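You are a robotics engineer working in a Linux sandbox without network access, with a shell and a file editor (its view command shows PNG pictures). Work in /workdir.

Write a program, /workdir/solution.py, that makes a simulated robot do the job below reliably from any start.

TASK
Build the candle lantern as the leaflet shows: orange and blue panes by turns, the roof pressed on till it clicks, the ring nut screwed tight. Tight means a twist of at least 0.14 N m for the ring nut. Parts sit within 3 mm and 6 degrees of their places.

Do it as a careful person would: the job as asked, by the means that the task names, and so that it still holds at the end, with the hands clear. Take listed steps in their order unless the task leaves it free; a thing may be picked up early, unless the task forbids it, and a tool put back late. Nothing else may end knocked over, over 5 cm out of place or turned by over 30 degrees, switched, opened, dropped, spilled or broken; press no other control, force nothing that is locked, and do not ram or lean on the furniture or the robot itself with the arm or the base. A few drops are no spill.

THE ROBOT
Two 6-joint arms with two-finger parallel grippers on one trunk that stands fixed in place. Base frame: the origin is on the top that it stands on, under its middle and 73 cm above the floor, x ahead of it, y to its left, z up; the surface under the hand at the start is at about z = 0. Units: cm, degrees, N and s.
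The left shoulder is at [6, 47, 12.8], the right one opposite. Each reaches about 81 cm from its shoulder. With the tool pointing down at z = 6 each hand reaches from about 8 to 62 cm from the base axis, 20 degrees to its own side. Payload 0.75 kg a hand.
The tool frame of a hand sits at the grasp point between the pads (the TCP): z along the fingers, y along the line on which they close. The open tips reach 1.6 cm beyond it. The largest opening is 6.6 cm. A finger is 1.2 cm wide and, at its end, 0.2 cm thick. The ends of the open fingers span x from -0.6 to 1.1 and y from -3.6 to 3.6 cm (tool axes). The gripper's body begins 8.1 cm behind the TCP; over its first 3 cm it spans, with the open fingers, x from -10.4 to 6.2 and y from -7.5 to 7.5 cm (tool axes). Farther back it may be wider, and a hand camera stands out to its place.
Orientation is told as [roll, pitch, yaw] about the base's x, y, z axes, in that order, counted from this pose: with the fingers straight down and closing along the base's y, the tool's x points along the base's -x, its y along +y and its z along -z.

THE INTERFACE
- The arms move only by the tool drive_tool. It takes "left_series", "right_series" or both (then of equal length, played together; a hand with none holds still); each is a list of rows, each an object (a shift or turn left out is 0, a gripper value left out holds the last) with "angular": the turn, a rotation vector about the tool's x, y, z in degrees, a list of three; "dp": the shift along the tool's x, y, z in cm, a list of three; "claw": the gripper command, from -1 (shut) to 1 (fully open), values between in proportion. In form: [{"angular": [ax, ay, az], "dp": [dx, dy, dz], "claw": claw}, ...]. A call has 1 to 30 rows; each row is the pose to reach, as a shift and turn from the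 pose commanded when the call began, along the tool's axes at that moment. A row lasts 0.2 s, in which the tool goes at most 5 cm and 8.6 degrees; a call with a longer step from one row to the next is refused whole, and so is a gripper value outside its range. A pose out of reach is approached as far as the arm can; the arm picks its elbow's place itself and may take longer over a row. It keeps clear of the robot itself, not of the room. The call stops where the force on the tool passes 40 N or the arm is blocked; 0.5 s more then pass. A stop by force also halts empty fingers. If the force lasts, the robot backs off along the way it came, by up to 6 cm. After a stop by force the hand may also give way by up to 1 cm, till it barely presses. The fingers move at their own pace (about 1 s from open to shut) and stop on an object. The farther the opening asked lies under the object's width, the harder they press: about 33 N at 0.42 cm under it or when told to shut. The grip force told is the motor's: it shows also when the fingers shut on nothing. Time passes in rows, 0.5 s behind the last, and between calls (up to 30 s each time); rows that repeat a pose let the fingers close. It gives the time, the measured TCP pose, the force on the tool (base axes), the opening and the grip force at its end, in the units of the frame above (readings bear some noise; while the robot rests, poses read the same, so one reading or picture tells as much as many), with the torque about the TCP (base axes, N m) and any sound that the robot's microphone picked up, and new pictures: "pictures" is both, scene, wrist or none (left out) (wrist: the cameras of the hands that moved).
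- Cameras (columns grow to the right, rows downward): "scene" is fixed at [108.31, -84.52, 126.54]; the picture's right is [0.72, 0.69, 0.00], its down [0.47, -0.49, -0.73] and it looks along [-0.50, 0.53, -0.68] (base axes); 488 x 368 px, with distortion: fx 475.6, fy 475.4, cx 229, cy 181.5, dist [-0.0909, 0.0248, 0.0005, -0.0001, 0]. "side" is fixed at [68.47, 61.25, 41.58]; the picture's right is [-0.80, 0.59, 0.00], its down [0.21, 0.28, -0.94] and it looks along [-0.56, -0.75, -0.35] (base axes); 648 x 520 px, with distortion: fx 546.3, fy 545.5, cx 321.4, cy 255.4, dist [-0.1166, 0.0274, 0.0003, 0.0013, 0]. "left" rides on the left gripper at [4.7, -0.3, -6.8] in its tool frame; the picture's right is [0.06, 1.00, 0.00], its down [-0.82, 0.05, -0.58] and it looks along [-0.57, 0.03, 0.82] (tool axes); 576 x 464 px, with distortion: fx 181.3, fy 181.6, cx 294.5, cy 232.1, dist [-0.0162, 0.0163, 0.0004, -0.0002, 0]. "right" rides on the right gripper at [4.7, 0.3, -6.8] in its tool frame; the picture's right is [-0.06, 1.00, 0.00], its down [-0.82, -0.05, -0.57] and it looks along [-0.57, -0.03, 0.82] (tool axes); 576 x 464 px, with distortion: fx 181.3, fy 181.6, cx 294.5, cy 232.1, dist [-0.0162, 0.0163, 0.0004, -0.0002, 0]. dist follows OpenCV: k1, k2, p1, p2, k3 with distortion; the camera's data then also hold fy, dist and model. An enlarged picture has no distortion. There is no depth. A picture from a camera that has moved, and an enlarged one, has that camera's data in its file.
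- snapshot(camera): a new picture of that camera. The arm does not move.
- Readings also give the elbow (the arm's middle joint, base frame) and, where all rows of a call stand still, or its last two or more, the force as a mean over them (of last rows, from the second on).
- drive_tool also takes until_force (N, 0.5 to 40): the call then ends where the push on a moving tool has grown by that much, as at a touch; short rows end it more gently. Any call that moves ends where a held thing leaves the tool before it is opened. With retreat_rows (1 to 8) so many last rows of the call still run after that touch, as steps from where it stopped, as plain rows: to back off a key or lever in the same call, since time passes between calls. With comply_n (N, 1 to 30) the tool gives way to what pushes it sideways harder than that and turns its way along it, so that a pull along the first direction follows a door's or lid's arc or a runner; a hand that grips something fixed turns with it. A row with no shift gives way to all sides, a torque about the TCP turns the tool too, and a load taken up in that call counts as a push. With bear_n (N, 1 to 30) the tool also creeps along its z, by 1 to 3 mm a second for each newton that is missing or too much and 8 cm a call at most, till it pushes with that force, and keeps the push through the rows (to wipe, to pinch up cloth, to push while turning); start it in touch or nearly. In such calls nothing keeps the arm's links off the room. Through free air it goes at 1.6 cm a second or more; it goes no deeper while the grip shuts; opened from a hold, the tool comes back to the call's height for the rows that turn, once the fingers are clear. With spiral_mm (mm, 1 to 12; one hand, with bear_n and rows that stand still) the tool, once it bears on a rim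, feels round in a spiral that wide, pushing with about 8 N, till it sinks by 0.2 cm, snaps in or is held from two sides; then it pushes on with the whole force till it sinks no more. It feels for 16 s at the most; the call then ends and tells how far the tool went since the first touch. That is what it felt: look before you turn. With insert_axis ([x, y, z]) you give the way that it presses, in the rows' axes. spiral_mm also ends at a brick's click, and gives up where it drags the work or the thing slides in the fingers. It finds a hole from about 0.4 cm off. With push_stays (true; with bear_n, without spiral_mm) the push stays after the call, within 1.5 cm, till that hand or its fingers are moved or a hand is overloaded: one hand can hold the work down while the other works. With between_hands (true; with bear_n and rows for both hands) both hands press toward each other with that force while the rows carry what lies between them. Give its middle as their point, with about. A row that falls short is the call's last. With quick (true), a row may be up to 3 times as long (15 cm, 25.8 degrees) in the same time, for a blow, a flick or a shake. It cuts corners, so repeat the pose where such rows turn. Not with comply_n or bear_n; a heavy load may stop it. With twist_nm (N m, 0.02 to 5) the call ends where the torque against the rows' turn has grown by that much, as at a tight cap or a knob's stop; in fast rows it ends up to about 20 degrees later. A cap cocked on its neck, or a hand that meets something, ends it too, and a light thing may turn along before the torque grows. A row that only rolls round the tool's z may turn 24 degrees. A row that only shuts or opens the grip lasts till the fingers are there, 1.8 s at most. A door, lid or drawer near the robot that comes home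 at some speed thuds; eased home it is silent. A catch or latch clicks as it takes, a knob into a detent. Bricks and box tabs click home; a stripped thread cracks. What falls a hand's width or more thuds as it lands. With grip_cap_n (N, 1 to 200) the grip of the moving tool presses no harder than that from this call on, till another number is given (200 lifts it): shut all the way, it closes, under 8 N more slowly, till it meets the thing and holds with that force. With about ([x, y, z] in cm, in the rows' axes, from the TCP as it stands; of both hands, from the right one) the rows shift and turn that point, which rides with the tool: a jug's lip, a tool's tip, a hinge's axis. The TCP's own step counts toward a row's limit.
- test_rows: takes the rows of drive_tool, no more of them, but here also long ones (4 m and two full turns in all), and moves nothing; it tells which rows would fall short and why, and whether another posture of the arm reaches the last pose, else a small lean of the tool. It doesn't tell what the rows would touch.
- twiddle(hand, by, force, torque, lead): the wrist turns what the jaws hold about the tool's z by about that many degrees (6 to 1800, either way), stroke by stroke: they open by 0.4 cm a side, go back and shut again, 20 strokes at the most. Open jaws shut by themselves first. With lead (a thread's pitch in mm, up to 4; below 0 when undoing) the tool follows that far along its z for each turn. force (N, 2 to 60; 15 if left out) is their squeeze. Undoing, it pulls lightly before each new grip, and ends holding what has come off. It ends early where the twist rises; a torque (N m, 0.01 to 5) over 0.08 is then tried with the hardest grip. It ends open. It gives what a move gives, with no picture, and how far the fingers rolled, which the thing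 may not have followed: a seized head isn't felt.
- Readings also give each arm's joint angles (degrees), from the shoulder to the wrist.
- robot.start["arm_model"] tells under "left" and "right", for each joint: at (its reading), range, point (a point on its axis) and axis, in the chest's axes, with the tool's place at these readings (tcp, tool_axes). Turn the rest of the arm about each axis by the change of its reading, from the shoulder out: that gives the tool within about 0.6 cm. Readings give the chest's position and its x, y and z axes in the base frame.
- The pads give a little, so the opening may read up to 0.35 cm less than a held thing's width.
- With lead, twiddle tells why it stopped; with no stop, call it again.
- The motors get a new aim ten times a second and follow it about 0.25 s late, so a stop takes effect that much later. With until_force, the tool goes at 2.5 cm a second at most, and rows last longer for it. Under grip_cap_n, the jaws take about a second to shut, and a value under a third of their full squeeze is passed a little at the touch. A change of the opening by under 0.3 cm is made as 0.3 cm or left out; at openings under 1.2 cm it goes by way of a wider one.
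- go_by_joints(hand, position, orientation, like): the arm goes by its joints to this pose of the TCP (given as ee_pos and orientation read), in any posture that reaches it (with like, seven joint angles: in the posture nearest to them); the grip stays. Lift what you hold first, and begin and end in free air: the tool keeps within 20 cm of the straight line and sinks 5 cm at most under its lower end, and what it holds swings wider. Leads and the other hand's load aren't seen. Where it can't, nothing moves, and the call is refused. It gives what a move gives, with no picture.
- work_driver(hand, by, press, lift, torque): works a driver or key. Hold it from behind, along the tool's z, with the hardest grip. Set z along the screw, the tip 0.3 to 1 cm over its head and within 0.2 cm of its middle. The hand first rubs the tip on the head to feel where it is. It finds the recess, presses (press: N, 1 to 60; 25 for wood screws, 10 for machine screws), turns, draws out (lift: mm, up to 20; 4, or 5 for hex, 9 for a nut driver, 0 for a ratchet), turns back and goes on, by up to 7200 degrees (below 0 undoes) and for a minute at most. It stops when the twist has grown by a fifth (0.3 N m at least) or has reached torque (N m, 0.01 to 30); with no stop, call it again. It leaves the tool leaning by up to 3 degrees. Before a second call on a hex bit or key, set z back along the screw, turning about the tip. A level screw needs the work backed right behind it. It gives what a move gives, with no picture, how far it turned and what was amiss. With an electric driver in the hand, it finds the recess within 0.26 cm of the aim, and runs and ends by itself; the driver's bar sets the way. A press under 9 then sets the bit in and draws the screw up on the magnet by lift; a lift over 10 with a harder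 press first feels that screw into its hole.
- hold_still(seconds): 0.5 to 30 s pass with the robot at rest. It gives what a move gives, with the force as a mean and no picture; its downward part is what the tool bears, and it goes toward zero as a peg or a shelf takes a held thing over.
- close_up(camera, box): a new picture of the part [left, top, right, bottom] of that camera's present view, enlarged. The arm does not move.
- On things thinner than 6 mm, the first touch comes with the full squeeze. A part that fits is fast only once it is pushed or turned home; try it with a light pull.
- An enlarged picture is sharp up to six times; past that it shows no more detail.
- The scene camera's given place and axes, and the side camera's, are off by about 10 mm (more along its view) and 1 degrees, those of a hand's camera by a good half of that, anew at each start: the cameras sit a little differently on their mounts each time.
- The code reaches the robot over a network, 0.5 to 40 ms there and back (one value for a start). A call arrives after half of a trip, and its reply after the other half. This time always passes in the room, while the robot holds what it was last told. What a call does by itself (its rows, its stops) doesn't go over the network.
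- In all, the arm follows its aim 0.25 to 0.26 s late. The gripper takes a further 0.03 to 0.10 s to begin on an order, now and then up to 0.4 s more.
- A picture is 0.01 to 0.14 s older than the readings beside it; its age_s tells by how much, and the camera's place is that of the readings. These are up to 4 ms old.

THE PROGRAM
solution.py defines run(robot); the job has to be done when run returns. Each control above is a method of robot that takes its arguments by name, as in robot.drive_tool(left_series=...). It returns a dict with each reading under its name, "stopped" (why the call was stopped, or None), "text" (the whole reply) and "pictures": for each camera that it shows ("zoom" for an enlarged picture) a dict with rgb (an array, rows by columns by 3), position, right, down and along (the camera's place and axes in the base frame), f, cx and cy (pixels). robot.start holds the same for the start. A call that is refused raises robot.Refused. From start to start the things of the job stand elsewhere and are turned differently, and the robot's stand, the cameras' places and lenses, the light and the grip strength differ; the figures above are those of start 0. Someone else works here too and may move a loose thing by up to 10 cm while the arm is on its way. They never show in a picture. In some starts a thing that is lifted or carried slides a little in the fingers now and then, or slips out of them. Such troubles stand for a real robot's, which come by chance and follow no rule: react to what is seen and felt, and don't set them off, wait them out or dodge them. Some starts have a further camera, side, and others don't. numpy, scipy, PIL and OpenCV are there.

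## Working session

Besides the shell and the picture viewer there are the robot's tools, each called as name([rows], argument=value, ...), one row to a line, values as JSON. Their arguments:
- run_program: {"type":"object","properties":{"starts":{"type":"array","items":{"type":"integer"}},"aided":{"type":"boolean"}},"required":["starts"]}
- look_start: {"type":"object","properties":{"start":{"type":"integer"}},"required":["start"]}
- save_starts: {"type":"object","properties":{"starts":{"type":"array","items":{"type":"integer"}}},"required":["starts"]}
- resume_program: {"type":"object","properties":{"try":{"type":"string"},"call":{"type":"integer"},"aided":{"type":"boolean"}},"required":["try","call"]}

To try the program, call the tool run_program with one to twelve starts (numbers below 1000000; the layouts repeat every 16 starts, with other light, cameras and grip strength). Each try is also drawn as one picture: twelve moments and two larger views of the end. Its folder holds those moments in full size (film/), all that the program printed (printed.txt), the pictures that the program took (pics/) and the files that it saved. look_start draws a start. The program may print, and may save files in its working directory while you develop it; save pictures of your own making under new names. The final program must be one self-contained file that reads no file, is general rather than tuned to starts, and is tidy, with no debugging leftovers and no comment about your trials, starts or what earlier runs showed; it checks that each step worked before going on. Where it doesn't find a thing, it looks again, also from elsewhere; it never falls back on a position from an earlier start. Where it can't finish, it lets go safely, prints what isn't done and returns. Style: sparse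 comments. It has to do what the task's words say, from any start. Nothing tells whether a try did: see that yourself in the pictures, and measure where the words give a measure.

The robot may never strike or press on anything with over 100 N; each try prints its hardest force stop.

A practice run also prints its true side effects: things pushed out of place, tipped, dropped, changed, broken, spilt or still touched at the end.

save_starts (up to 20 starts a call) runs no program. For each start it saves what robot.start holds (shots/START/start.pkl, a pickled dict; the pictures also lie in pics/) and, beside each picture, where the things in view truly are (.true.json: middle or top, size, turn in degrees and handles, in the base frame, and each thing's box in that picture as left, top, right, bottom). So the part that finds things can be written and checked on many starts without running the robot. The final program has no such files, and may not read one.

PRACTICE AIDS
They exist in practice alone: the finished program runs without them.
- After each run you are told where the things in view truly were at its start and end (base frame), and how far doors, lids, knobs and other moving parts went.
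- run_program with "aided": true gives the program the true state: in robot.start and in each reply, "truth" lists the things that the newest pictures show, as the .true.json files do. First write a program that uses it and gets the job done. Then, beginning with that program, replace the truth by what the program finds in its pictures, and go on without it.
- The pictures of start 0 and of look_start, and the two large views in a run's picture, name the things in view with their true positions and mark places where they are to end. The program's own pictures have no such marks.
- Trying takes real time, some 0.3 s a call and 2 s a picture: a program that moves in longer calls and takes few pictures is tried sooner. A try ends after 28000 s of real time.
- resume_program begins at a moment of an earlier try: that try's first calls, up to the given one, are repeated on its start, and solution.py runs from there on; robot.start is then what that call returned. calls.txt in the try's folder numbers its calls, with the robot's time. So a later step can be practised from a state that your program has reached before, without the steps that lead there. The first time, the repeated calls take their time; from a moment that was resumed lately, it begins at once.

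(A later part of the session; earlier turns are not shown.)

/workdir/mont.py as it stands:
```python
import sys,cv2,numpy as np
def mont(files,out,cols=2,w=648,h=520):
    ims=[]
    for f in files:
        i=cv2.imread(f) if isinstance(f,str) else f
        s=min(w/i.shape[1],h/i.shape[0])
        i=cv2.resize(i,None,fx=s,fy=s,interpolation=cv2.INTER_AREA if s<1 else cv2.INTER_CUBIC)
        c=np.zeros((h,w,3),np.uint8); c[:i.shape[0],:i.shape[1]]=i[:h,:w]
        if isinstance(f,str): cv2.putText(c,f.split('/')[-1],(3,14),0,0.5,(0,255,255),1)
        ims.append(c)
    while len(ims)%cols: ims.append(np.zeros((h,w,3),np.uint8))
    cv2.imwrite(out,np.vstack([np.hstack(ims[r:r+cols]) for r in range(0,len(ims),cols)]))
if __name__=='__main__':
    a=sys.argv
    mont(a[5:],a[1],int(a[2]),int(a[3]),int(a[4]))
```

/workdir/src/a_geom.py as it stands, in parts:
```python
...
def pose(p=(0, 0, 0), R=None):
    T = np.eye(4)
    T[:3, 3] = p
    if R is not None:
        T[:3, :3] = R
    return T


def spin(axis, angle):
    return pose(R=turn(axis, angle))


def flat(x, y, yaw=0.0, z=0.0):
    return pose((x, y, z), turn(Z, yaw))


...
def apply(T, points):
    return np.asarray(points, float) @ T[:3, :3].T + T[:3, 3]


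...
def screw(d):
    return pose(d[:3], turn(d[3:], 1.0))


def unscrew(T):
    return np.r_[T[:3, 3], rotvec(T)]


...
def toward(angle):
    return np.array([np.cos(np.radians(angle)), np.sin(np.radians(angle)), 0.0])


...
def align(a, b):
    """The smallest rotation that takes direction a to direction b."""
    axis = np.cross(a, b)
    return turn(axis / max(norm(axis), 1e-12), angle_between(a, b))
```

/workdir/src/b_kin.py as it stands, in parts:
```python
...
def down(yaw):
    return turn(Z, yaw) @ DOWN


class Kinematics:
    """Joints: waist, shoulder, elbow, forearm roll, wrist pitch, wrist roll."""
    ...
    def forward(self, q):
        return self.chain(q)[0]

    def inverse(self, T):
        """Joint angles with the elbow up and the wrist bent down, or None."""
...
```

```bash
cd /workdir; cat > lab.py <<'E'
import pickle,glob
for _f in sorted(glob.glob('/workdir/src/[ab]_*.py')): exec(open(_f).read())
np.set_printoptions(suppress=True,linewidth=200,precision=3)
def rpy(o): return Rotation.from_euler('xyz',o,degrees=True).as_matrix()@DOWN
def torpy(R): return Rotation.from_matrix(R[:3,:3]@DOWN).as_euler('xyz',degrees=True)
class LabArm:
    def __init__(s,robot,side):
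        s.robot,s.side=robot,side; s.K=Kinematics([6,47 if side=='left' else -47,12.8])
        s.upd(robot.start); s.C=pose(s.T[:3,3],down(0)); s.claw=1
    def upd(s,r):
        s.r=r; s.T=pose(r[s.side+'_ee_pos'],rpy(r[s.side+'_orientation']))
        s.F=np.array(r[s.side+'_wrist_force']); s.w=r[s.side+'_grip_width']; s.q=s.K.inverse(s.T)
        s.j=np.array(r[s.side+'_joint angles'])[[0,1,3,4,5,6]]*([-1,1,1,-1,1,-1] if s.side=='left' else 1)
    def sync(s,T):
        r=s.robot.go_by_joints(hand=s.side,position=list(T[:3,3]),orientation=list(torpy(T))); s.C=T.copy(); s.upd(r); return r
    def rows(s,Ts,**kw):
        for i in range(0,len(Ts),30):
            ch=Ts[i:i+30]
            rows=[dict(dp=list(d[:3]),angular=list(d[3:]),claw=s.claw) for d in (unscrew(inv(s.C)@T) for T in ch)]
            r=s.robot.drive_tool(**{s.side+'_series':rows},**(kw if i+30>=len(Ts) else {k:v for k,v in kw.items() if k!='pictures'}))
            s.C=ch[-1].copy(); s.upd(r)
            if r['stopped']: print('STOP',r['stopped']); s.C=s.T.copy(); break
        return r
    def go(s,p,o=None,claw=None,step=3,hold=1,**kw):
        R=s.C[:3,:3] if o is None else (rpy(o) if np.ndim(o)==1 else o)
        if claw is not None: s.claw=claw
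        d=unscrew(inv(s.C)@pose(p,R))
        n=max(1,int(np.ceil(max(norm(d[:3])/step,norm(d[3:])/8.4))))
        Ts=[s.C@screw(d*k/n) for k in range(1,n+1)]
        if len(Ts)>20:
            s.rows(Ts[:len(Ts)//2]); Ts=Ts[len(Ts)//2:]
        return s.rows(Ts+[Ts[-1]]*hold,**kw)
    def show(s,tag=''):
        print(tag,s.side,'cmd',s.C[:3,3].round(2),torpy(s.C).round(1),'err',(s.T-s.C)[:3,3].round(2),'dq',(s.q-s.K.inverse(s.C)).round(2),'F',s.F,'w',s.w,s.r['clock'])
def project(pic,P):
    d=np.atleast_2d(P)-pic['position']; z=d@pic['along']
    return np.c_[pic['cx']+pic['f']*(d@pic['right'])/z,pic['cy']+pic['f']*(d@pic['down'])/z]
def zoom(robot,cam,c,w):
    W,H=(576,464) if cam in('left','right') else (648,520) if cam=='side' else (488,368)
    h=w*H/W
    x=min(max(c[0]-w/2,0),W-w); y=min(max(c[1]-h/2,0),H-h)
    return robot.close_up(camera=cam,box=[int(x),int(y),int(x+w),int(y+h)])['pictures']['zoom']
E
cat > solution.py <<'E'
import sys; sys.path.insert(0,'/workdir')
from lab import *
def run(robot):
    log=[]
    for side,p in (('right',[28,-25,22]),('left',[26,22,22])):
        A=LabArm(robot,side)
        r=A.sync(pose(p,down(0))); A.show('sync'); print(r['text'][-300:])
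        q0=A.K.inverse(A.C)
        seq=[0,1,2,3,2.7,2.4,2.1,1.8,1.5,1.2,.9,.6,.3,0,-.3,-.6,-1,-.7,-.4,-.1,.2,.5,.8,1.1,1.4,1.7,2.0,2.0,2.0]
        for s in seq:
            q=q0+s*np.array([1,-1,1,1,1,1]); A.rows([A.K.forward(q)]*2)
            log.append((side,q,A.q,A.j)); print(s,(A.q-q).round(2),(A.j-q).round(2))
        for amp in (1.5,1.0):
          for k in range(2):
            A.go(np.array(p)+[0,0,5*(-1)**k])
            A.go(p); A.show('back')
            n=12
            A.rows([A.K.forward(q0+(-1)**(i//2)*amp*(1-(i//2)/n)*np.array([.5,-.7,1,.5,.5,.5])) for i in range(2*n)]+[A.K.forward(q0)]); A.show('dith')
E
```

```text
(no output)
```

run_program(starts=[0,5], aided=true)

```text
start 0: the program ran to its end; ended at 119 s after 84 calls; force stops 0; side effects: none; picture: runs/005_start0/film.png
truly, at the start (base frame, cm): lantern frame middle [26.4, -10.3, 5.8], turned 89.0 degrees; candle holder middle [16.8, 9.0, 2.6], turned -146.0 degrees; short candle middle [25.1, 7.9, 2.9], turned 140.0 degrees; orange pane middle [21.7, -34.5, 5.6], turned 160.0 degrees; orange pane middle [23.1, -30.8, 5.6], turned 160.0 degrees; orange pane middle [24.5, -27.0, 5.6], turned 160.0 degrees; blue pane middle [25.2, 16.9, 5.6], turned -164.0 degrees; blue pane middle [24.0, 20.7, 5.6], turned -164.0 degrees; blue pane middle [22.9, 24.6, 5.6], turned -164.0 degrees; lantern roof middle [4.3, 16.1, 4.2], turned 95.0 degrees; ring nut middle [6.8, -15.7, 1.4], turned 129.0 degrees; pane holder middle [24.1, 20.6, 1.3], turned 106.0 degrees; pane holder middle [23.2, -30.7, 1.3], turned 70.0 degrees
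truly, at the end (base frame, cm): lantern frame middle [26.4, -10.3, 5.8], turned 89.0 degrees; candle holder middle [16.8, 9.0, 2.6], turned -146.0 degrees; short candle middle [25.1, 7.9, 2.9], turned 140.0 degrees; orange pane middle [21.7, -34.5, 5.6], turned 160.0 degrees; orange pane middle [23.1, -30.8, 5.6], turned 160.0 degrees; orange pane middle [24.5, -27.0, 5.6], turned 160.0 degrees; blue pane middle [25.2, 16.9, 5.6], turned -164.0 degrees; blue pane middle [24.0, 20.7, 5.6], turned -164.0 degrees; blue pane middle [22.9, 24.6, 5.6], turned -164.0 degrees; lantern roof middle [4.3, 16.1, 4.2], turned 95.0 degrees; ring nut middle [6.8, -15.7, 1.4], turned 129.0 degrees; pane holder middle [24.1, 20.6, 1.3], turned 106.0 degrees; pane holder middle [23.2, -30.7, 1.3], turned 70.0 degrees
7 0.32] [0.14 0.37 0.34 0.   0.59 0.34]
0.3 [ 0.1  -0.02  0.66  0.16  0.1   0.28] [0.14 0.07 0.64 0.1  0.09 0.34]
0 [ 0.05 -0.11  0.89  0.11  0.16  0.25] [ 0.04 -0.03  0.74  0.1   0.19  0.34]
-0.3 [-0.06  0.17  0.78  0.13  0.26  0.16] [-0.06  0.27  0.74  0.1   0.29  0.24]
-0.6 [-0.05  0.01  0.8   0.27  0.17 -0.23] [-0.06  0.07  0.74  0.2   0.19 -0.16]
-1 [-0.21  0.09  0.75  0.32  0.43 -0.38] [-0.16  0.17  0.64  0.2   0.49 -0.26]
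-0.7 [-0.18  0.4   0.38 -0.18  0.09 -0.43] [-0.16  0.47  0.34 -0.3   0.09 -0.26]
-0.4 [-0.3   0.69  0.15 -0.15 -0.   -0.07] [-0.26  0.77  0.04 -0.2  -0.01  0.04]
-0.1 [-0.33  1.01  0.07  0.   -0.14 -0.02] [-0.26  1.07  0.04 -0.1  -0.11  0.04]
0.2 [-0.11  1.23  0.31 -0.27 -0.39  0.1 ] [-0.06  1.37  0.24 -0.4  -0.41  0.24]
0.5 [-0.16  1.55  0.01 -0.19 -0.26  0.04] [-0.16  1.57 -0.06 -0.2  -0.21  0.04]
0.8 [-0.28  1.78 -0.15 -0.04 -0.08 -0.11] [-0.26  1.87 -0.26 -0.1  -0.11 -0.06]
1.1 [ 0.    1.42  0.29 -0.32 -0.47  0.08] [ 0.04  1.57  0.14 -0.4  -0.31  0.14]
1.4 [ 0.01  1.72 -0.01 -0.29 -0.26  0.18] [ 0.04  1.87 -0.16 -0.3  -0.21  0.14]
1.7 [-0.04  1.87 -0.16 -0.11 -0.16  0.11] [-0.06  1.97 -0.26 -0.2  -0.11  0.14]
2.0 [ 0.13  1.51  0.22 -0.39 -0.5   0.18] [ 0.14  1.67  0.04 -0.4  -0.41  0.34]
2.0 [ 0.19  1.51  0.22 -0.46 -0.44  0.25] [ 0.14  1.67  0.04 -0.4  -0.41  0.34]
2.0 [ 0.16  1.52  0.23 -0.4  -0.38  0.22] [ 0.14  1.57  0.14 -0.4  -0.31  0.34]
back left cmd [26. 22. 22.] [ 2.8 -0.2 -0.1] err [ 0.08  0.11 -0.21] dq [ 0.2   0.41 -0.02  0.05  0.31  0.45] F [-0.1 -0.7  1.5] w 6.6 90.3
dith left cmd [26. 22. 22.] [-0.  0.  0.] err [-0.03 -0.   -0.64] dq [ 0.04  0.86  0.31 -0.14  0.1   0.16] F [ 1.5 -1.1  1.1] w 6.6 95.8
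back left cmd [26. 22. 22.] [-0.  0.  0.] err [-0.01 -0.01 -0.88] dq [ 0.01  0.88  0.74 -0.06 -0.42  0.12] F [-1.   1.1 -2.2] w 6.6 98.1
dith left cmd [26. 22. 22.] [-0.  0.  0.] err [-0.03  0.01 -0.63] dq [ 0.05  0.84  0.31 -0.13  0.11  0.27] F [-0.3  0.8 -0.9] w 6.6 103.6
back left cmd [26. 22. 22.] [-0.  0.  0.] err [-0.11 -0.19 -0.31] dq [-0.25  0.86 -0.33 -0.19  0.51  0.06] F [ 1.3 -1.8  1.3] w 6.6 105.9
dith left cmd [26. 22. 22.] [-0.  0.  0.] err [-0.05  0.03 -0.73] dq [ 0.05  0.8   0.54 -0.14 -0.08  0.26] F [ 0.7 -1.2 -0.1] w 6.6 111.4
back left cmd [26. 22. 22.] [-0.  0.  0.] err [-0.08  0.11 -1.04] dq [ 0.12  0.97  0.97 -0.18 -0.24  0.35] F [-0.8  0.  -2.1] w 6.6 113.7
dith left cmd [26. 22. 22.] [-0.  0.  0.] err [-0.05 -0.01 -0.78] dq [-0.09  0.78  0.66  0.01 -0.3  -0.28] F [-0.2  0.4 -0.8] w 6.6 119.2

start 5: the program ran to its end; ended at 121 s after 84 calls; force stops 0; side effects: none; picture: runs/005_start5/film.png
truly, at the start (base frame, cm): lantern frame middle [14.6, 4.9, 5.8], turned 91.0 degrees; candle holder middle [18.0, -10.3, 2.6], turned 155.0 degrees; short candle middle [28.9, 5.9, 2.9], turned 14.0 degrees; orange pane middle [24.7, -30.6, 5.6], turned -146.0 degrees; orange pane middle [22.5, -27.3, 5.6], turned -146.0 degrees; orange pane middle [20.3, -24.0, 5.6], turned -146.0 degrees; blue pane middle [27.5, 24.8, 5.6], turned -170.0 degrees; blue pane middle [26.8, 28.7, 5.6], turned -170.0 degrees; blue pane middle [26.1, 32.6, 5.6], turned -170.0 degrees; lantern roof middle [-1.0, 21.0, 4.2], turned 90.0 degrees; ring nut middle [10.4, -8.1, 1.4], turned 115.0 degrees; pane holder middle [26.8, 28.6, 1.3], turned 100.0 degrees; pane holder middle [22.4, -27.2, 1.3], turned 124.0 degrees
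truly, at the end (base frame, cm): lantern frame middle [14.6, 4.9, 5.8], turned 91.0 degrees; candle holder middle [18.0, -10.3, 2.6], turned 155.0 degrees; short candle middle [28.9, 5.9, 2.9], turned 14.0 degrees; orange pane middle [24.7, -30.6, 5.6], turned -146.0 degrees; orange pane middle [22.5, -27.3, 5.6], turned -146.0 degrees; orange pane middle [20.3, -24.0, 5.6], turned -146.0 degrees; blue pane middle [27.5, 24.8, 5.6], turned -170.0 degrees; blue pane middle [26.8, 28.7, 5.6], turned -170.0 degrees; blue pane middle [26.1, 32.6, 5.6], turned -170.0 degrees; lantern roof middle [-1.0, 21.0, 4.2], turned 90.0 degrees; ring nut middle [10.4, -8.1, 1.4], turned 115.0 degrees; pane holder middle [26.8, 28.6, 1.3], turned 100.0 degrees; pane holder middle [22.4, -27.2, 1.3], turned 124.0 degrees
.67  0.04  0.32  0.48] [0.24 0.07 0.54 0.   0.29 0.54]
0.3 [ 0.14  0.06  0.56 -0.07  0.31  0.33] [ 0.14  0.17  0.34 -0.1   0.39  0.34]
0 [0.12 0.26 0.29 0.23 0.69 0.31] [0.14 0.27 0.24 0.2  0.69 0.34]
-0.3 [ 0.09 -0.06  0.58  0.17  0.26  0.29] [0.14 0.07 0.54 0.2  0.29 0.34]
-0.6 [ 0.17  0.05  0.63  0.21  0.23 -0.01] [0.24 0.17 0.54 0.1  0.29 0.04]
-1 [ 0.14  0.13  0.74  0.26  0.32 -0.02] [0.24 0.17 0.64 0.2  0.39 0.14]
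-0.7 [-0.14  0.49  0.36 -0.04  0.04 -0.3 ] [-0.06  0.57  0.24 -0.1   0.09 -0.16]
-0.4 [-0.26  0.73  0.14  0.07 -0.08 -0.44] [-0.26  0.87  0.04  0.   -0.01 -0.36]
-0.1 [-0.07  1.01  0.1  -0.26 -0.33 -0.24] [-0.06  1.17 -0.06 -0.3  -0.21 -0.26]
0.2 [-0.23  1.3  -0.08 -0.15 -0.07 -0.53] [-0.16  1.37 -0.16 -0.2  -0.01 -0.36]
0.5 [-0.17  1.61  0.05 -0.12 -0.27  0.02] [-0.16  1.67 -0.06 -0.1  -0.21  0.04]
0.8 [-0.25  1.78  0.    0.02 -0.15 -0.18] [-0.26  1.87 -0.16  0.   -0.01 -0.06]
1.1 [-0.18  1.71 -0.02 -0.26 -0.38 -0.01] [-0.16  1.77 -0.16 -0.3  -0.31  0.04]
1.4 [-0.26  1.73 -0.05 -0.17 -0.07 -0.09] [-0.26  1.87 -0.26 -0.2  -0.01 -0.06]
1.7 [-0.3   1.72  0.07 -0.05 -0.31 -0.16] [-0.26  1.77  0.04 -0.1  -0.21 -0.06]
2.0 [-0.27  1.76 -0.03  0.05  0.05 -0.12] [-0.26  1.87 -0.16  0.    0.09 -0.06]
2.0 [-0.2   1.74 -0.02  0.05  0.06 -0.06] [-0.16  1.77 -0.16  0.    0.09 -0.06]
2.0 [-0.19  1.73 -0.01  0.05  0.06 -0.14] [-0.16  1.77 -0.06  0.    0.09 -0.06]
back left cmd [26. 22. 22.] [ 2.8 -0.2 -0.1] err [ 0.03  0.06 -0.01] dq [ 0.01  0.18 -0.17  0.15  0.35  0.16] F [ 1.5 -0.7  2.1] w 6.59 92.3
dith left cmd [26. 22. 22.] [-0.  0.  0.] err [ 0.   -0.02 -0.68] dq [ 0.05  0.83  0.41 -0.12 -0.12  0.07] F [-0.3  0.2 -0.2] w 6.59 97.8
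back left cmd [26. 22. 22.] [-0.  0.  0.] err [-0.02 -0.01 -0.95] dq [ 0.04  1.25  0.49 -0.12  0.03  0.06] F [-0.3  0.3 -2.2] w 6.59 100.2
dith left cmd [26. 22. 22.] [-0.  0.  0.] err [-0.07  0.03 -0.83] dq [ 0.03  0.88  0.65 -0.16 -0.13 -0.05] F [-0.1 -1.1 -0.2] w 6.59 105.7
back left cmd [26. 22. 22.] [-0.  0.  0.] err [-0.02 -0.06 -0.77] dq [-0.02  0.88  0.53 -0.13 -0.29 -0.  ] F [ 1.5 -2.   2.1] w 6.59 108.0
dith left cmd [26. 22. 22.] [-0.  0.  0.] err [-0.05  0.08 -0.72] dq [ 0.07  0.78  0.55 -0.08  0.01 -0.02] F [ 0.2  0.  -1.1] w 6.59 113.6
back left cmd [26. 22. 22.] [-0.  0.  0.] err [-0.06  0.07 -1.17] dq [ 0.03  1.17  1.   -0.06 -0.32 -0.05] F [-0.1  0.3 -2.5] w 6.59 115.9
dith left cmd [26. 22. 22.] [-0.  0.  0.] err [ 0.06 -0.07 -0.73] dq [ 0.06  1.13  0.19 -0.08  0.02 -0.13] F [ 0.3 -0.5 -0.5] w 6.59 121.4
```

```bash
cd /workdir; head -38 runs/005_start0/printed.txt | cut -c1-150 | sed 's/\] \[.*\]$/]/'; sed -n 39,50p runs/005_start0/printed.txt | cut -c1-170
```

```text
sync right cmd [ 28. -25.  22.] [0. 0. 0.] err [ 0.13  0.29 -0.79] dq [ 0.29  1.75 -0.32 -0.13  0.26  0.29] F [3.9 3.1 2.1] w 6.6 1.2
_force: [3.9, 3.1, 2.1]
right_torque: [-0.05, 0.05, -0.01]
right_grip_width: 6.6
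right_gripper_force: 0.0
right_joint angles: [45.2, -7.3, 0.0, 101.5, -0.1, 87.6, 45.1]
right_elbow: [7.49, -45.5, 43.3]
chest position: [0.0, 0.01, 12.79]
chest axes: [[1.0, 0.0, 0.0], [0.0, 1.0, 0.0], [0.0, 0.0, 1.0]]
0 [ 0.12  1.7  -0.13 -0.07  0.19  0.01]
1 [ 0.03  1.4   0.14 -0.26 -0.43 -0.13]
2 [-0.07  1.54 -0.01 -0.34 -0.19 -0.28]
3 [-0.07  1.43 -0.13 -0.1  -0.05 -0.32]
2.7 [-0.02  1.08  0.26  0.19  0.21 -0.07]
2.4 [ 0.15  0.75  0.59 -0.03  0.05  0.11]
2.1 [0.06 0.49 0.82 0.17 0.32 0.03]
1.8 [0.2  0.2  0.89 0.01 0.16 0.3 ]
1.5 [-0.04  0.04  0.8   0.27  0.3   0.07]
1.2 [ 0.05 -0.11  0.88  0.13  0.11  0.18]
0.9 [-0.08  0.13  0.83  0.41  0.24  0.05]
0.6 [ 0.11 -0.12  1.08  0.28  0.12  0.26]
0.3 [ 0.18 -0.04  0.94  0.14  0.07  0.35]
0 [0.02 0.15 0.69 0.36 0.36 0.29]
-0.3 [-0.    0.06  0.81  0.22  0.21 -0.2 ]
-0.6 [ 0.13  0.27  0.61  0.24  0.49 -0.05]
-1 [0.25 0.15 0.55 0.22 0.51 0.2 ]
-0.7 [ 0.05  0.47  0.2  -0.08  0.23 -0.1 ]
-0.4 [-0.23  0.75  0.    0.04 -0.14 -0.41]
-0.1 [ 0.1   1.03  0.26 -0.33 -0.48 -0.17]
0.2 [-0.1   1.37 -0.06 -0.19 -0.24  0.09]
0.5 [-0.04  1.53  0.16 -0.2  -0.5   0.13]
0.8 [-0.11  1.48  0.1  -0.14 -0.34 -0.06]
1.1 [-0.15  1.53  0.06 -0.07 -0.3  -0.13]
1.4 [-0.26  1.62  0.06 -0.   -0.34 -0.36]
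1.7 [-0.2   1.73 -0.03  0.   -0.4  -0.32]
2.0 [-0.29  1.59  0.01  0.01 -0.33 -0.42]
2.0 [-0.32  1.59  0.02  0.08 -0.28 -0.45]
2.0 [-0.29  1.6   0.02  0.01 -0.21 -0.42]
back right cmd [ 28. -25.  22.] [-0.1  2.8 -0.1] err [-0.01 -0.07 -0.11] dq [-0.19  0.31 -0.1   0.17  0.42 -0.16] F [0.9 1.4 3.1] w 6.6 30.4
dith right cmd [ 28. -25.  22.] [-0.  0. -0.] err [ 0.04 -0.05 -0.67] dq [-0.16  0.84  0.41  0.07 -0.05 -0.27] F [-0.7 -0.7 -0.6] w 6.6 35.9
back right cmd [ 28. -25.  22.] [-0.  0. -0.] err [-0.08 -0.08 -1.27] dq [-0.09  1.24  1.15  0.13 -0.41 -0.21] F [-1.2 -0.4 -3.3] w 6.6 38.2
dith right cmd [ 28. -25.  22.] [-0.  0. -0.] err [ 0.   -0.02 -0.6 ] dq [-0.11  0.78  0.35  0.14  0.01 -0.23] F [ 0.3 -0.4  0.2] w 6.6 43.7
back right cmd [ 28. -25.  22.] [-0.  0. -0.] err [ 0.03  0.03 -0.44] dq [-0.09  0.77  0.04  0.14  0.18 -0.2 ] F [0.9 2.  1.6] w 6.6 45.9
dith right cmd [ 28. -25.  22.] [-0.  0. -0.] err [-0.08 -0.07 -0.73] dq [-0.03  0.76  0.61  0.07 -0.03 -0.14] F [0.2 0.9 0.6] w 6.6 51.5
back right cmd [ 28. -25.  22.] [-0.  0. -0.] err [ 0.   -0.11 -1.11] dq [-0.19  0.96  1.13  0.07 -0.61 -0.2 ] F [-1.1 -0.8 -2.2] w 6.6 53.7
dith right cmd [ 28. -25.  22.] [-0.  0. -0.] err [ 0.01 -0.05 -0.66] dq [-0.12  0.89  0.34  0.07  0.11 -0.13] F [0.  0.6 0.7] w 6.6 59.3
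sync left cmd [26. 22. 22.] [0. 0. 0.] err [ 0.12 -0.24 -0.88] dq [-0.15  1.8  -0.25  0.08  0.31  0.06] F [ 2.6 -3.5  1.2] w 6.6 60.9
_force: [1.1, 0.4, 0.5]
right_torque: [-0.01, 0.06, -0.02]
right_grip_width: 6.6
```

```bash
cd /workdir; cat > solution.py <<'E'
import sys; sys.path.insert(0,'/workdir')
from lab import *
def run(robot):
    log=[]
    A=LabArm(robot,'right')
    r=A.sync(pose([28,-25,22],down(0)))
    q0=A.K.inverse(A.C)
    for j in range(6):
        st=0.05 if j not in(1,2) else 0.1
        for s in list(np.arange(0,26))+list(np.arange(26,-1,-1)):
            q=q0.copy(); q[j]+=s*st; A.rows([A.K.forward(q)]*1)
            log.append(np.r_[j,q-q0,A.q-q0,A.j-q0])
    np.save('log.npy',np.array(log))
E
cat > plot.py <<'E'
import cv2,numpy as np
def plot(series,w=500,h=320,title='',line=True):
    im=np.full((h,w,3),255,np.uint8)
    xs=np.concatenate([np.asarray(s[0],float) for s in series]); ys=np.concatenate([np.asarray(s[1],float) for s in series])
    x0,x1,y0,y1=xs.min(),xs.max()+1e-9,ys.min(),ys.max()+1e-9
    cols=[(200,0,0),(0,0,220),(0,150,0),(200,0,200),(0,160,200),(0,0,0)]
    f=lambda x,y:np.c_[40+(np.asarray(x)-x0)/(x1-x0)*(w-50),h-20-(np.asarray(y)-y0)/(y1-y0)*(h-40)].astype(np.int32)
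    for k in range(5):
        y=y0+(y1-y0)*k/4; p=f([x0,x1],[y,y]); cv2.line(im,tuple(p[0]),tuple(p[1]),(220,220,220)); cv2.putText(im,'%.2f'%y,(0,p[0][1]),0,.35,(0,0,0))
        x=x0+(x1-x0)*k/4; p=f([x,x],[y0,y1]); cv2.line(im,tuple(p[0]),tuple(p[1]),(220,220,220)); cv2.putText(im,'%.2f'%x,(p[0][0]-20,h-5),0,.35,(0,0,0))
    for i,s in enumerate(series):
        p=f(s[0],s[1])
        if line: cv2.polylines(im,[p],False,cols[i%6],1,cv2.LINE_AA)
        for q in p: cv2.circle(im,tuple(q),2,cols[i%6],-1)
    cv2.putText(im,title,(50,12),0,.45,(0,0,0))
    return im
def grid(ims,cols,out):
    while len(ims)%cols: ims.append(np.full_like(ims[0],255))
    cv2.imwrite(out,np.vstack([np.hstack(ims[r:r+cols]) for r in range(0,len(ims),cols)]))
E
```

```text
(no output)
```

run_program(starts=[0], aided=true)

```text
start 0: the program ran to its end; ended at 233 s after 319 calls; force stops 0; side effects: none; picture: runs/006_start0/film.png
truly, at the start (base frame, cm): lantern frame middle [26.4, -10.3, 5.8], turned 89.0 degrees; candle holder middle [16.8, 9.0, 2.6], turned -146.0 degrees; short candle middle [25.1, 7.9, 2.9], turned 140.0 degrees; orange pane middle [21.7, -34.5, 5.6], turned 160.0 degrees; orange pane middle [23.1, -30.8, 5.6], turned 160.0 degrees; orange pane middle [24.5, -27.0, 5.6], turned 160.0 degrees; blue pane middle [25.2, 16.9, 5.6], turned -164.0 degrees; blue pane middle [24.0, 20.7, 5.6], turned -164.0 degrees; blue pane middle [22.9, 24.6, 5.6], turned -164.0 degrees; lantern roof middle [4.3, 16.1, 4.2], turned 95.0 degrees; ring nut middle [6.8, -15.7, 1.4], turned 129.0 degrees; pane holder middle [24.1, 20.6, 1.3], turned 106.0 degrees; pane holder middle [23.2, -30.7, 1.3], turned 70.0 degrees
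truly, at the end (base frame, cm): lantern frame middle [26.4, -10.3, 5.8], turned 89.0 degrees; candle holder middle [16.8, 9.0, 2.6], turned -146.0 degrees; short candle middle [25.1, 7.9, 2.9], turned 140.0 degrees; orange pane middle [21.7, -34.5, 5.6], turned 160.0 degrees; orange pane middle [23.1, -30.8, 5.6], turned 160.0 degrees; orange pane middle [24.5, -27.0, 5.6], turned 160.0 degrees; blue pane middle [25.2, 16.9, 5.6], turned -164.0 degrees; blue pane middle [24.0, 20.7, 5.6], turned -164.0 degrees; blue pane middle [22.9, 24.6, 5.6], turned -164.0 degrees; lantern roof middle [4.3, 16.1, 4.2], turned 95.0 degrees; ring nut middle [6.8, -15.7, 1.4], turned 129.0 degrees; pane holder middle [23.2, -30.7, 1.3], turned 70.0 degrees; pane holder middle [24.1, 20.6, 1.3], turned 106.0 degrees
```

```bash
cd /workdir; ls runs/006_start0; python3 -c "
from plot import *
import glob
L=np.load(glob.glob('runs/006_start0/**/log.npy',recursive=True)[0])
grid([plot([(L[L[:,0]==j][:,1+j],L[L[:,0]==j][:,7+j])],title=str(j),w=420,h=300) for j in range(6)],3,'tmp/m1.png')"
```

```text
calls.txt
film
film.png
log.npy
pics
printed.txt
solution.py
```

View /workdir/tmp/m1.png

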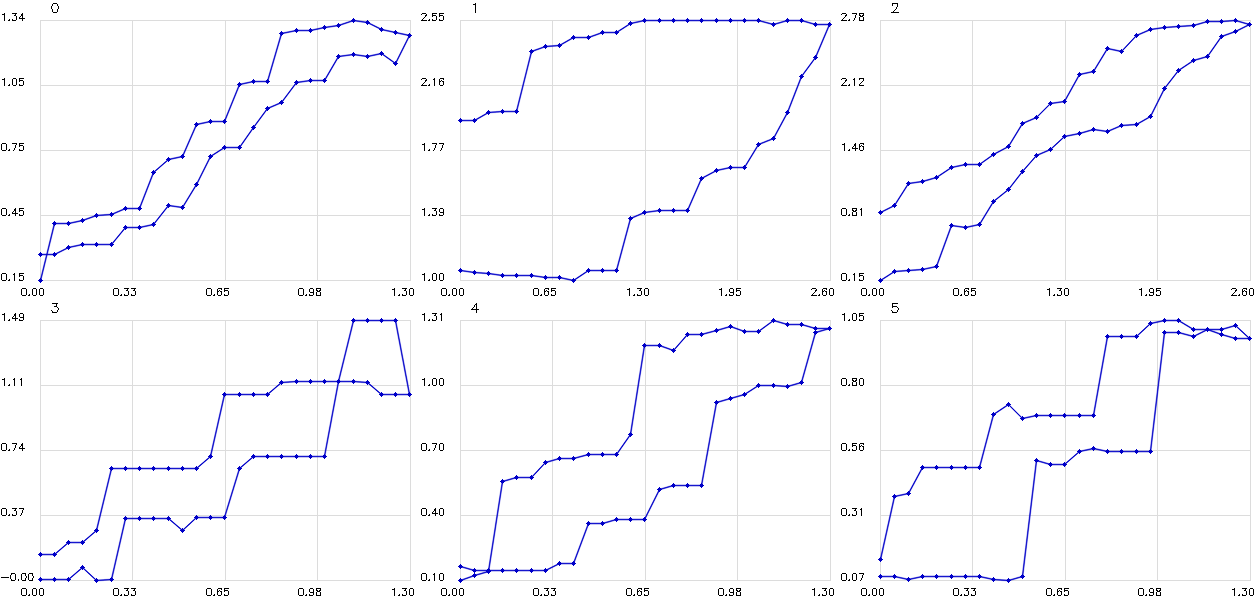

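```bash
cd /workdir
cat > src/c_vision.py <<'E'


# ---------------------------------------------------------------- pictures and outline fitting

def ramp(value, middle, width):
    return np.clip((value - middle) / (2 * width) + 0.5, 0, 1)


class View:
    """An undistorted picture. `read` is the camera pose as the robot tells it."""

    def __init__(self, picture, cast=(0.0, 0.0)):
        rgb = np.asarray(picture['rgb'])
        self.f, self.centre = picture['f'], np.array([picture['cx'], picture['cy']])
        self.height, self.width = rgb.shape[:2]
        if picture.get('dist') is not None:
            K = np.array([[self.f, 0, self.centre[0]], [0, self.f, self.centre[1]], [0, 0, 1]])
            raw = K.copy()
            raw[1, 1] = picture.get('fy', self.f)
            maps = cv2.initUndistortRectifyMap(raw, np.array(picture['dist'], float), None, K,
                                               (self.width, self.height), cv2.CV_32FC1)
            rgb = cv2.remap(rgb, *maps, cv2.INTER_LINEAR, borderMode=cv2.BORDER_REPLICATE)
        axes = np.array([picture['right'], picture['down'], picture['along']], float).T
        self.read = pose(picture['position'], Rotation.from_matrix(axes).as_matrix())
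        self.rgb = rgb
        log = np.log(cv2.GaussianBlur(rgb.astype(np.float32), (0, 0), 0.7) + 12)
        self.light = log[..., 1]
        self.red = log[..., 0] - self.light - np.float32(cast[0])
        self.blue = log[..., 2] - self.light - np.float32(cast[1])

    def project(self, points):
        points = np.asarray(points, float)
        return self.centre + self.f * points[..., :2] / np.maximum(points[..., 2:], 0.3)

    def rays(self, pixels):
        xy = (np.asarray(pixels, float) - self.centre) / self.f
        return np.concatenate([xy, np.ones_like(xy[..., :1])], -1)

    def inside(self, pixels, margin=1):
        return ((pixels >= margin) & (pixels < [self.width - 1 - margin, self.height - 1 - margin])).all(-1)

    def colour(self, name):
        """How surely each pixel has this colour, from 0 to 1."""
        red, blue = self.red, self.blue
        if name == 'green':
            return ramp(-red - 0.25 * np.maximum(blue + 0.1, 0), 0.08, 0.16)
        raise KeyError(name)


def sample(image, pixels):
    pixels = np.asarray(pixels, np.float32)
    return cv2.remap(image, pixels[..., 0], pixels[..., 1], cv2.INTER_LINEAR, borderMode=cv2.BORDER_REPLICATE)


class Solid:
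    """A union of convex pieces, each given by its corners."""

    def __init__(self, pieces):
        self.pieces = [np.asarray(piece, float) for piece in pieces]
        self.points = np.vstack(self.pieces)
        self.starts = np.cumsum([0] + [len(piece) for piece in self.pieces])

    def outlines(self, view, T):
        points = apply(T, self.points)
        pixels = np.clip(view.project(points), -2e4, 2e4)
        loops = [a + cv2.convexHull(pixels[a:b].astype(np.float32), returnPoints=False)[:, 0]
                 for a, b in zip(self.starts, self.starts[1:]) if points[a:b, 2].max() > 0.3]
        return points, pixels, loops

    def mask(self, view, T, outlines=None):
        _, pixels, loops = outlines or self.outlines(view, T)
        mask = np.zeros((view.height, view.width), np.uint8)
        for loop in loops:
            cv2.fillConvexPoly(mask, np.round(pixels[loop] * 16).astype(np.int32), 1, cv2.LINE_8, 4)
        return mask

    def contour(self, view, T, spacing):
        """Points on the silhouette (in the solid's axes), their pixels and outward normals, and the mask."""
        outlines = points, pixels, loops = self.outlines(view, T)
        mask = self.mask(view, T, outlines).astype(np.float32)
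        if not loops:
            return np.zeros((0, 3)), np.zeros((0, 2)), np.zeros((0, 2)), mask, None
        a, b = np.concatenate(loops), np.concatenate([np.roll(loop, -1) for loop in loops])
        along = pixels[b] - pixels[a]
        length = np.maximum(norm(along, axis=1), 1e-6)
        ends = np.cumsum(np.minimum(length, 1000))
        marks = np.arange(spacing / 2, ends[-1], spacing)
        k = np.searchsorted(ends, marks)
        share = 1 - (ends[k] - marks) / np.minimum(length[k], 1000)
        a, b = a[k], b[k]
        share = share * points[a, 2] / (share * points[a, 2] + (1 - share) * points[b, 2])
        own = self.points[a] + (self.points[b] - self.points[a]) * share[:, None]
        seen = apply(T, own)
        at = view.project(seen)
        normal = along[k][:, ::-1] * [1, -1] / length[k, None]
        keep = view.inside(at, 3) & (seen[:, 2] > 0.5)
        if keep.any():
            beside = at[:, None] + normal[:, None] * np.array([1.6, 3.0])[:, None]
            keep &= sample(mask, beside).max(1) < 0.3
        return own[keep], at[keep], normal[keep], mask, (a[keep], b[keep], share[keep])


def peak(curves):
    """Sub-sample place of each row's maximum."""
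    k = np.clip(curves.argmax(1), 1, curves.shape[1] - 2)
    before, top, after = (curves[np.arange(len(k)), k + i] for i in (-1, 0, 1))
    bend = np.minimum(before - 2 * top + after, -1e-6)
    return k + np.clip(0.5 * (before - after) / bend, -1, 1), top


def find_edges(view, solid, T, image, hidden, reach, spacing=5.0):
    """Match the silhouette against a colour map along its normals, up to `reach` pixels either way."""
    own, at, normal, mask, source = solid.contour(view, T, spacing)
    if not len(own):
        return own, at, normal, np.zeros(0), source
    step = max(1.0, reach / 10)
    shifts, half = int(np.ceil(reach / step)) + 1, 4 if reach < 6 else 7
    offsets = np.arange(-shifts - half, shifts + half + 1) * step
    line = at[:, None] + normal[:, None] * offsets[:, None]
    blocked = ~view.inside(line, 0)
    if hidden is not None:
        blocked |= sample(hidden, line) > 0.1
    middle = slice(shifts, shifts + 2 * half + 1)
    near = np.arange(-half, half + 1)
    template = sample(mask, line[:, middle])
    template[:, half - 1:half + 2] = [1, 0.5, 0]
    window = np.exp(-(near / (0.7 * half)) ** 2)
    template = (template - (template @ window / window.sum())[:, None]) * window
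    template /= np.abs(template).sum(1, keepdims=True) / 2
    profiles = np.lib.stride_tricks.sliding_window_view(sample(image, line), 2 * half + 1, axis=1)
    curves = np.einsum('nsk,nk->ns', profiles, template)
    blocked = np.lib.stride_tricks.sliding_window_view(blocked, 2 * half + 1, axis=1)[..., half - 2:half + 3].any(2)
    curves = np.where(blocked, 0, curves) * (1 - 0.25 * np.linspace(-1, 1, 2 * shifts + 1) ** 2)
    place, strength = peak(curves)
    keep = ~blocked[:, shifts]
    found = at + normal * ((place - shifts) * step)[:, None]
    return own[keep], found[keep], normal[keep], strength[keep], tuple(s[keep] for s in source)
E
cat > devlib.py <<'E'
import glob,json,pickle
for _f in sorted(glob.glob('/workdir/src/[a-y]_*.py')): exec(compile(open(_f).read(),_f,'exec'))
np.set_printoptions(suppress=True,linewidth=200,precision=3)
def loadpic(f):
    p=json.load(open(f[:-4]+'.json')); p['rgb']=cv2.imread(f)[...,::-1].copy(); return p
def overlay(view,items,scale=1,all_edges=False):
    im=cv2.resize(view.rgb[...,::-1].copy(),None,fx=scale,fy=scale,interpolation=cv2.INTER_CUBIC)
    for k,(solid,T) in enumerate(items):
        col=[(0,0,255),(255,0,255),(0,255,255),(255,255,0)][k%4]
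        if all_edges:
            _,px,loops=solid.outlines(view,T)
            for l in loops: cv2.polylines(im,[np.round(((px[l]+.5)*scale-.5)*16).astype(np.int32)],True,col,1,cv2.LINE_AA,4)
        else:
            for p in solid.contour(view,T,3.0/scale)[1]:
                x,y=np.round((p+.5)*scale-.5).astype(int); im[min(y,im.shape[0]-1),min(x,im.shape[1]-1)]=col
    return im
E
cat > fitframe.py <<'E'
from devlib import *
from mont import mont
from scipy.optimize import least_squares
def hexagon(a,z): return [toward(30+60*k)*a/np.cos(np.pi/6)+[0,0,z] for k in range(6)]
def disc(r,z,n=20,c=(0,0)): return [toward(360*k/n)*r+[c[0],c[1],z] for k in range(n)]
t30=np.tan(np.pi/6)
P0=dict(hb0=.6,ab1=6.45,hb1=1.4,ao=6.2,t=.2,sw=2.55,H=11.5,zr1=11.0,zr0=10.2,zb=2.2,al0=5.35,al1=5.55,sl=2.5,zl=11.4,ch=.6,tt=.05,rto=6.2,rti=6.0,ab=6.93)
def frame(p):
    g=type('g',(),p)
    out=[hexagon(g.ab,0)+hexagon(g.ab,g.hb0)+hexagon(g.ab1,g.hb1)]
    side=[]
    for sg in(1,-1):
        side.append([[a,sg*s,z] for a,z in((g.ao,g.hb1),(g.ao-g.t,g.hb1),(g.ao-g.t,g.H-g.ch),(g.ao-g.tt,g.H),(g.ao,g.H)) for s in(g.sw,a*t30)])
        side.append([[a,sg*s,z] for a,z in((g.al0,g.hb1),(g.al1,g.hb1),(g.al1,g.zl-g.ch),(g.al0+g.tt,g.zl),(g.al0,g.zl)) for s in(g.sl,a*t30)])
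        side.append([[a,sg*(a*t30-s),z] for a in(g.al1,g.ao-g.t) for s in(0,.2) for z in(g.hb1,g.H-g.ch)])
    side.append([[a,s,z] for a in(g.rto,g.rti) for s in(-g.sw,g.sw) for z in(g.zr0,g.zr1)])
    side.append([[a,s,z] for a in(g.ao,g.ao-g.t) for s in(-g.sw,g.sw) for z in(g.hb1,g.zb)])
    for k in range(6): out+=[apply(spin(Z,60*k),s) for s in side]
    return Solid(out)
def refine(v,S,T,im,hid,reaches):
    for reach in reaches:
        own,found,n,st,src=find_edges(v,S,T,im,hid,reach)
        k=st>0.3; own,found,n=own[k],found[k],n[k]
        f=lambda d:((v.project(apply(T@screw(d),own))-found)*n).sum(1)
        r=least_squares(f,np.zeros(6),loss='cauchy',f_scale=max(.5,reach/4)); T=T@screw(r.x)
    return T,np.median(np.abs(r.fun)),len(own)
def coarse(v,S,T,im):
    for _ in range(2):
        m=S.mask(v,T).astype(np.float32); pad=80
        c=cv2.matchTemplate(cv2.copyMakeBorder(im-.4,pad,pad,pad,pad,cv2.BORDER_CONSTANT),m,cv2.TM_CCORR)
        d=np.array(cv2.minMaxLoc(c)[3])-pad
        c0=apply(T,[0,0,6]); T=pose(R=align(c0,v.rays(v.project(c0)+d)))@T
    return T
if __name__=='__main__':
    fs=sorted(glob.glob('runs/003_start0/pics/*zoom.png'))[:8]+['runs/002_start0/pics/%03d_zoom.png'%i for i in(6,10)]+['runs/004_start0/pics/%03d_zoom.png'%i for i in(2,3,4)]
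    W=flat(26.4,-10.3,-1); p=dict(P0); S=frame(p); D=[]
    for f in fs:
        v=View(loadpic(f)); im=v.colour('green'); hid=cv2.dilate(((v.light<4.6)&(np.abs(v.red-.03)<.09)&(v.blue>-.2)).astype(np.uint8),np.ones((1,1)))
        hid=cv2.dilate(cv2.morphologyEx(hid,cv2.MORPH_OPEN,np.ones((7,7))),np.ones((7,7))).astype(np.float32)
        T=coarse(v,S,inv(v.read)@W,im)
        T,e,n=refine(v,S,T,im,hid,[24,16,12,8,5,4,3]); D.append([v,im,hid,T]); print(f,round(e,2),n,unscrew(inv(v.read)@W@inv(T)).round(2))
    names=[k for k in p if k not in('H','ab','al1','tt','ch')]
    for it in range(5):
        S=frame(p); obs=[]
        for v,im,hid,T in D:
            own,found,n,st,src=find_edges(v,S,T,im,hid,3); k=st>.4; obs.append((found[k],n[k],[s[k] for s in src]))
        def f(x):
            q=dict(p); q.update(zip(names,x[:len(names)])); pts=frame(q).points; out=[]
            for i,((v,im,hid,T),(found,n,(a,b,sh))) in enumerate(zip(D,obs)):
                own=pts[a]+(pts[b]-pts[a])*sh[:,None]
                out.append(((v.project(apply(T@screw(x[len(names)+1+6*i:][:6]),own))-found)*n).sum(1)+x[len(names)])
            return np.concatenate(out)
        r=least_squares(f,np.r_[[p[k] for k in names],0,np.zeros(6*len(D))],loss='cauchy',f_scale=.5,max_nfev=15)
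        p.update(zip(names,r.x))
        for i,d in enumerate(D): d[3]=d[3]@screw(r.x[len(names)+1+6*i:][:6])
        print({k:round(float(v),3) for k,v in p.items()},'bias',r.x[len(names)].round(2),np.median(np.abs(r.fun)).round(3))
    S=frame(p)
    mont([overlay(d[0],[(S,d[3])]) for d in (D[0],D[5],D[6],D[8])],'tmp/m1.png',2,648,520)
    pickle.dump((p,[d[3] for d in D],fs),open('tmp/frame.pkl','wb'))
E
time python3 fitframe.py
```

```text
runs/003_start0/pics/003_zoom.png 0.3 529 [-0.62 -0.26 -0.86 -0.48  0.67 -2.99]
runs/003_start0/pics/006_zoom.png 0.36 515 [-0.71 -0.48 -1.09  0.41  1.24 -2.58]
runs/003_start0/pics/008_zoom.png 0.45 515 [-0.49 -0.66 -1.16  0.31  2.15 -2.02]
runs/003_start0/pics/011_zoom.png 0.48 554 [-0.34 -0.29 -0.75 -1.55  1.04 -2.81]
runs/003_start0/pics/013_zoom.png 0.33 534 [-0.62 -0.29 -0.87 -0.43  0.66 -2.96]
runs/003_start0/pics/016_zoom.png 0.48 548 [-0.56 -0.61 -1.09  0.49  1.37 -2.74]
runs/003_start0/pics/018_zoom.png 0.28 680 [-0.62 -0.08 -0.9   0.03  0.77 -2.9 ]
runs/003_start0/pics/020_zoom.png 0.35 603 [-0.59 -0.02 -0.99  0.19  0.8  -2.86]
runs/002_start0/pics/006_zoom.png 0.29 539 [-0.87  1.23 -1.37  0.59  0.35  0.08]
runs/002_start0/pics/010_zoom.png 0.59 591 [-0.84 -0.3  -0.9  -0.08  0.91 -2.69]
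runs/004_start0/pics/002_zoom.png 0.39 516 [-0.92  1.14 -1.2   0.53  0.37  0.11]
runs/004_start0/pics/003_zoom.png 0.25 490 [-0.99  1.16 -1.28  0.54  0.42  0.09]
runs/004_start0/pics/004_zoom.png 0.59 210 [-0.85 -1.71 -0.7  -1.16  0.3   0.02]
{'hb0': 0.768, 'ab1': 6.384, 'hb1': 1.467, 'ao': 6.172, 't': 0.194, 'sw': 2.557, 'H': 11.5, 'zr1': 11.18, 'zr0': 10.378, 'zb': 2.346, 'al0': 5.384, 'al1': 5.55, 'sl': 2.53, 'zl': 11.598, 'ch': 0.6, 'tt': 0.05, 'rto': 6.174, 'rti': 5.986, 'ab': 6.93} bias 0.1 0.24
{'hb0': 0.705, 'ab1': 6.379, 'hb1': 1.431, 'ao': 6.119, 't': 0.197, 'sw': 2.519, 'H': 11.5, 'zr1': 11.195, 'zr0': 10.389, 'zb': 2.317, 'al0': 5.328, 'al1': 5.55, 'sl': 2.5, 'zl': 11.652, 'ch': 0.6, 'tt': 0.05, 'rto': 6.123, 'rti': 5.924, 'ab': 6.93} bias -0.21 0.195
{'hb0': 0.698, 'ab1': 6.382, 'hb1': 1.424, 'ao': 6.113, 't': 0.199, 'sw': 2.515, 'H': 11.5, 'zr1': 11.197, 'zr0': 10.388, 'zb': 2.313, 'al0': 5.321, 'al1': 5.55, 'sl': 2.497, 'zl': 11.667, 'ch': 0.6, 'tt': 0.05, 'rto': 6.118, 'rti': 5.918, 'ab': 6.93} bias -0.22 0.19
{'hb0': 0.698, 'ab1': 6.379, 'hb1': 1.428, 'ao': 6.112, 't': 0.197, 'sw': 2.513, 'H': 11.5, 'zr1': 11.197, 'zr0': 10.387, 'zb': 2.312, 'al0': 5.32, 'al1': 5.55, 'sl': 2.495, 'zl': 11.67, 'ch': 0.6, 'tt': 0.05, 'rto': 6.117, 'rti': 5.916, 'ab': 6.93} bias -0.24 0.191
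{'hb0': 0.698, 'ab1': 6.379, 'hb1': 1.428, 'ao': 6.112, 't': 0.196, 'sw': 2.513, 'H': 11.5, 'zr1': 11.198, 'zr0': 10.388, 'zb': 2.311, 'al0': 5.32, 'al1': 5.55, 'sl': 2.496, 'zl': 11.667, 'ch': 0.6, 'tt': 0.05, 'rto': 6.117, 'rti': 5.916, 'ab': 6.93} bias -0.23 0.192
real	0m15.284s
user	0m23.079s
sys	0m0.408s
```

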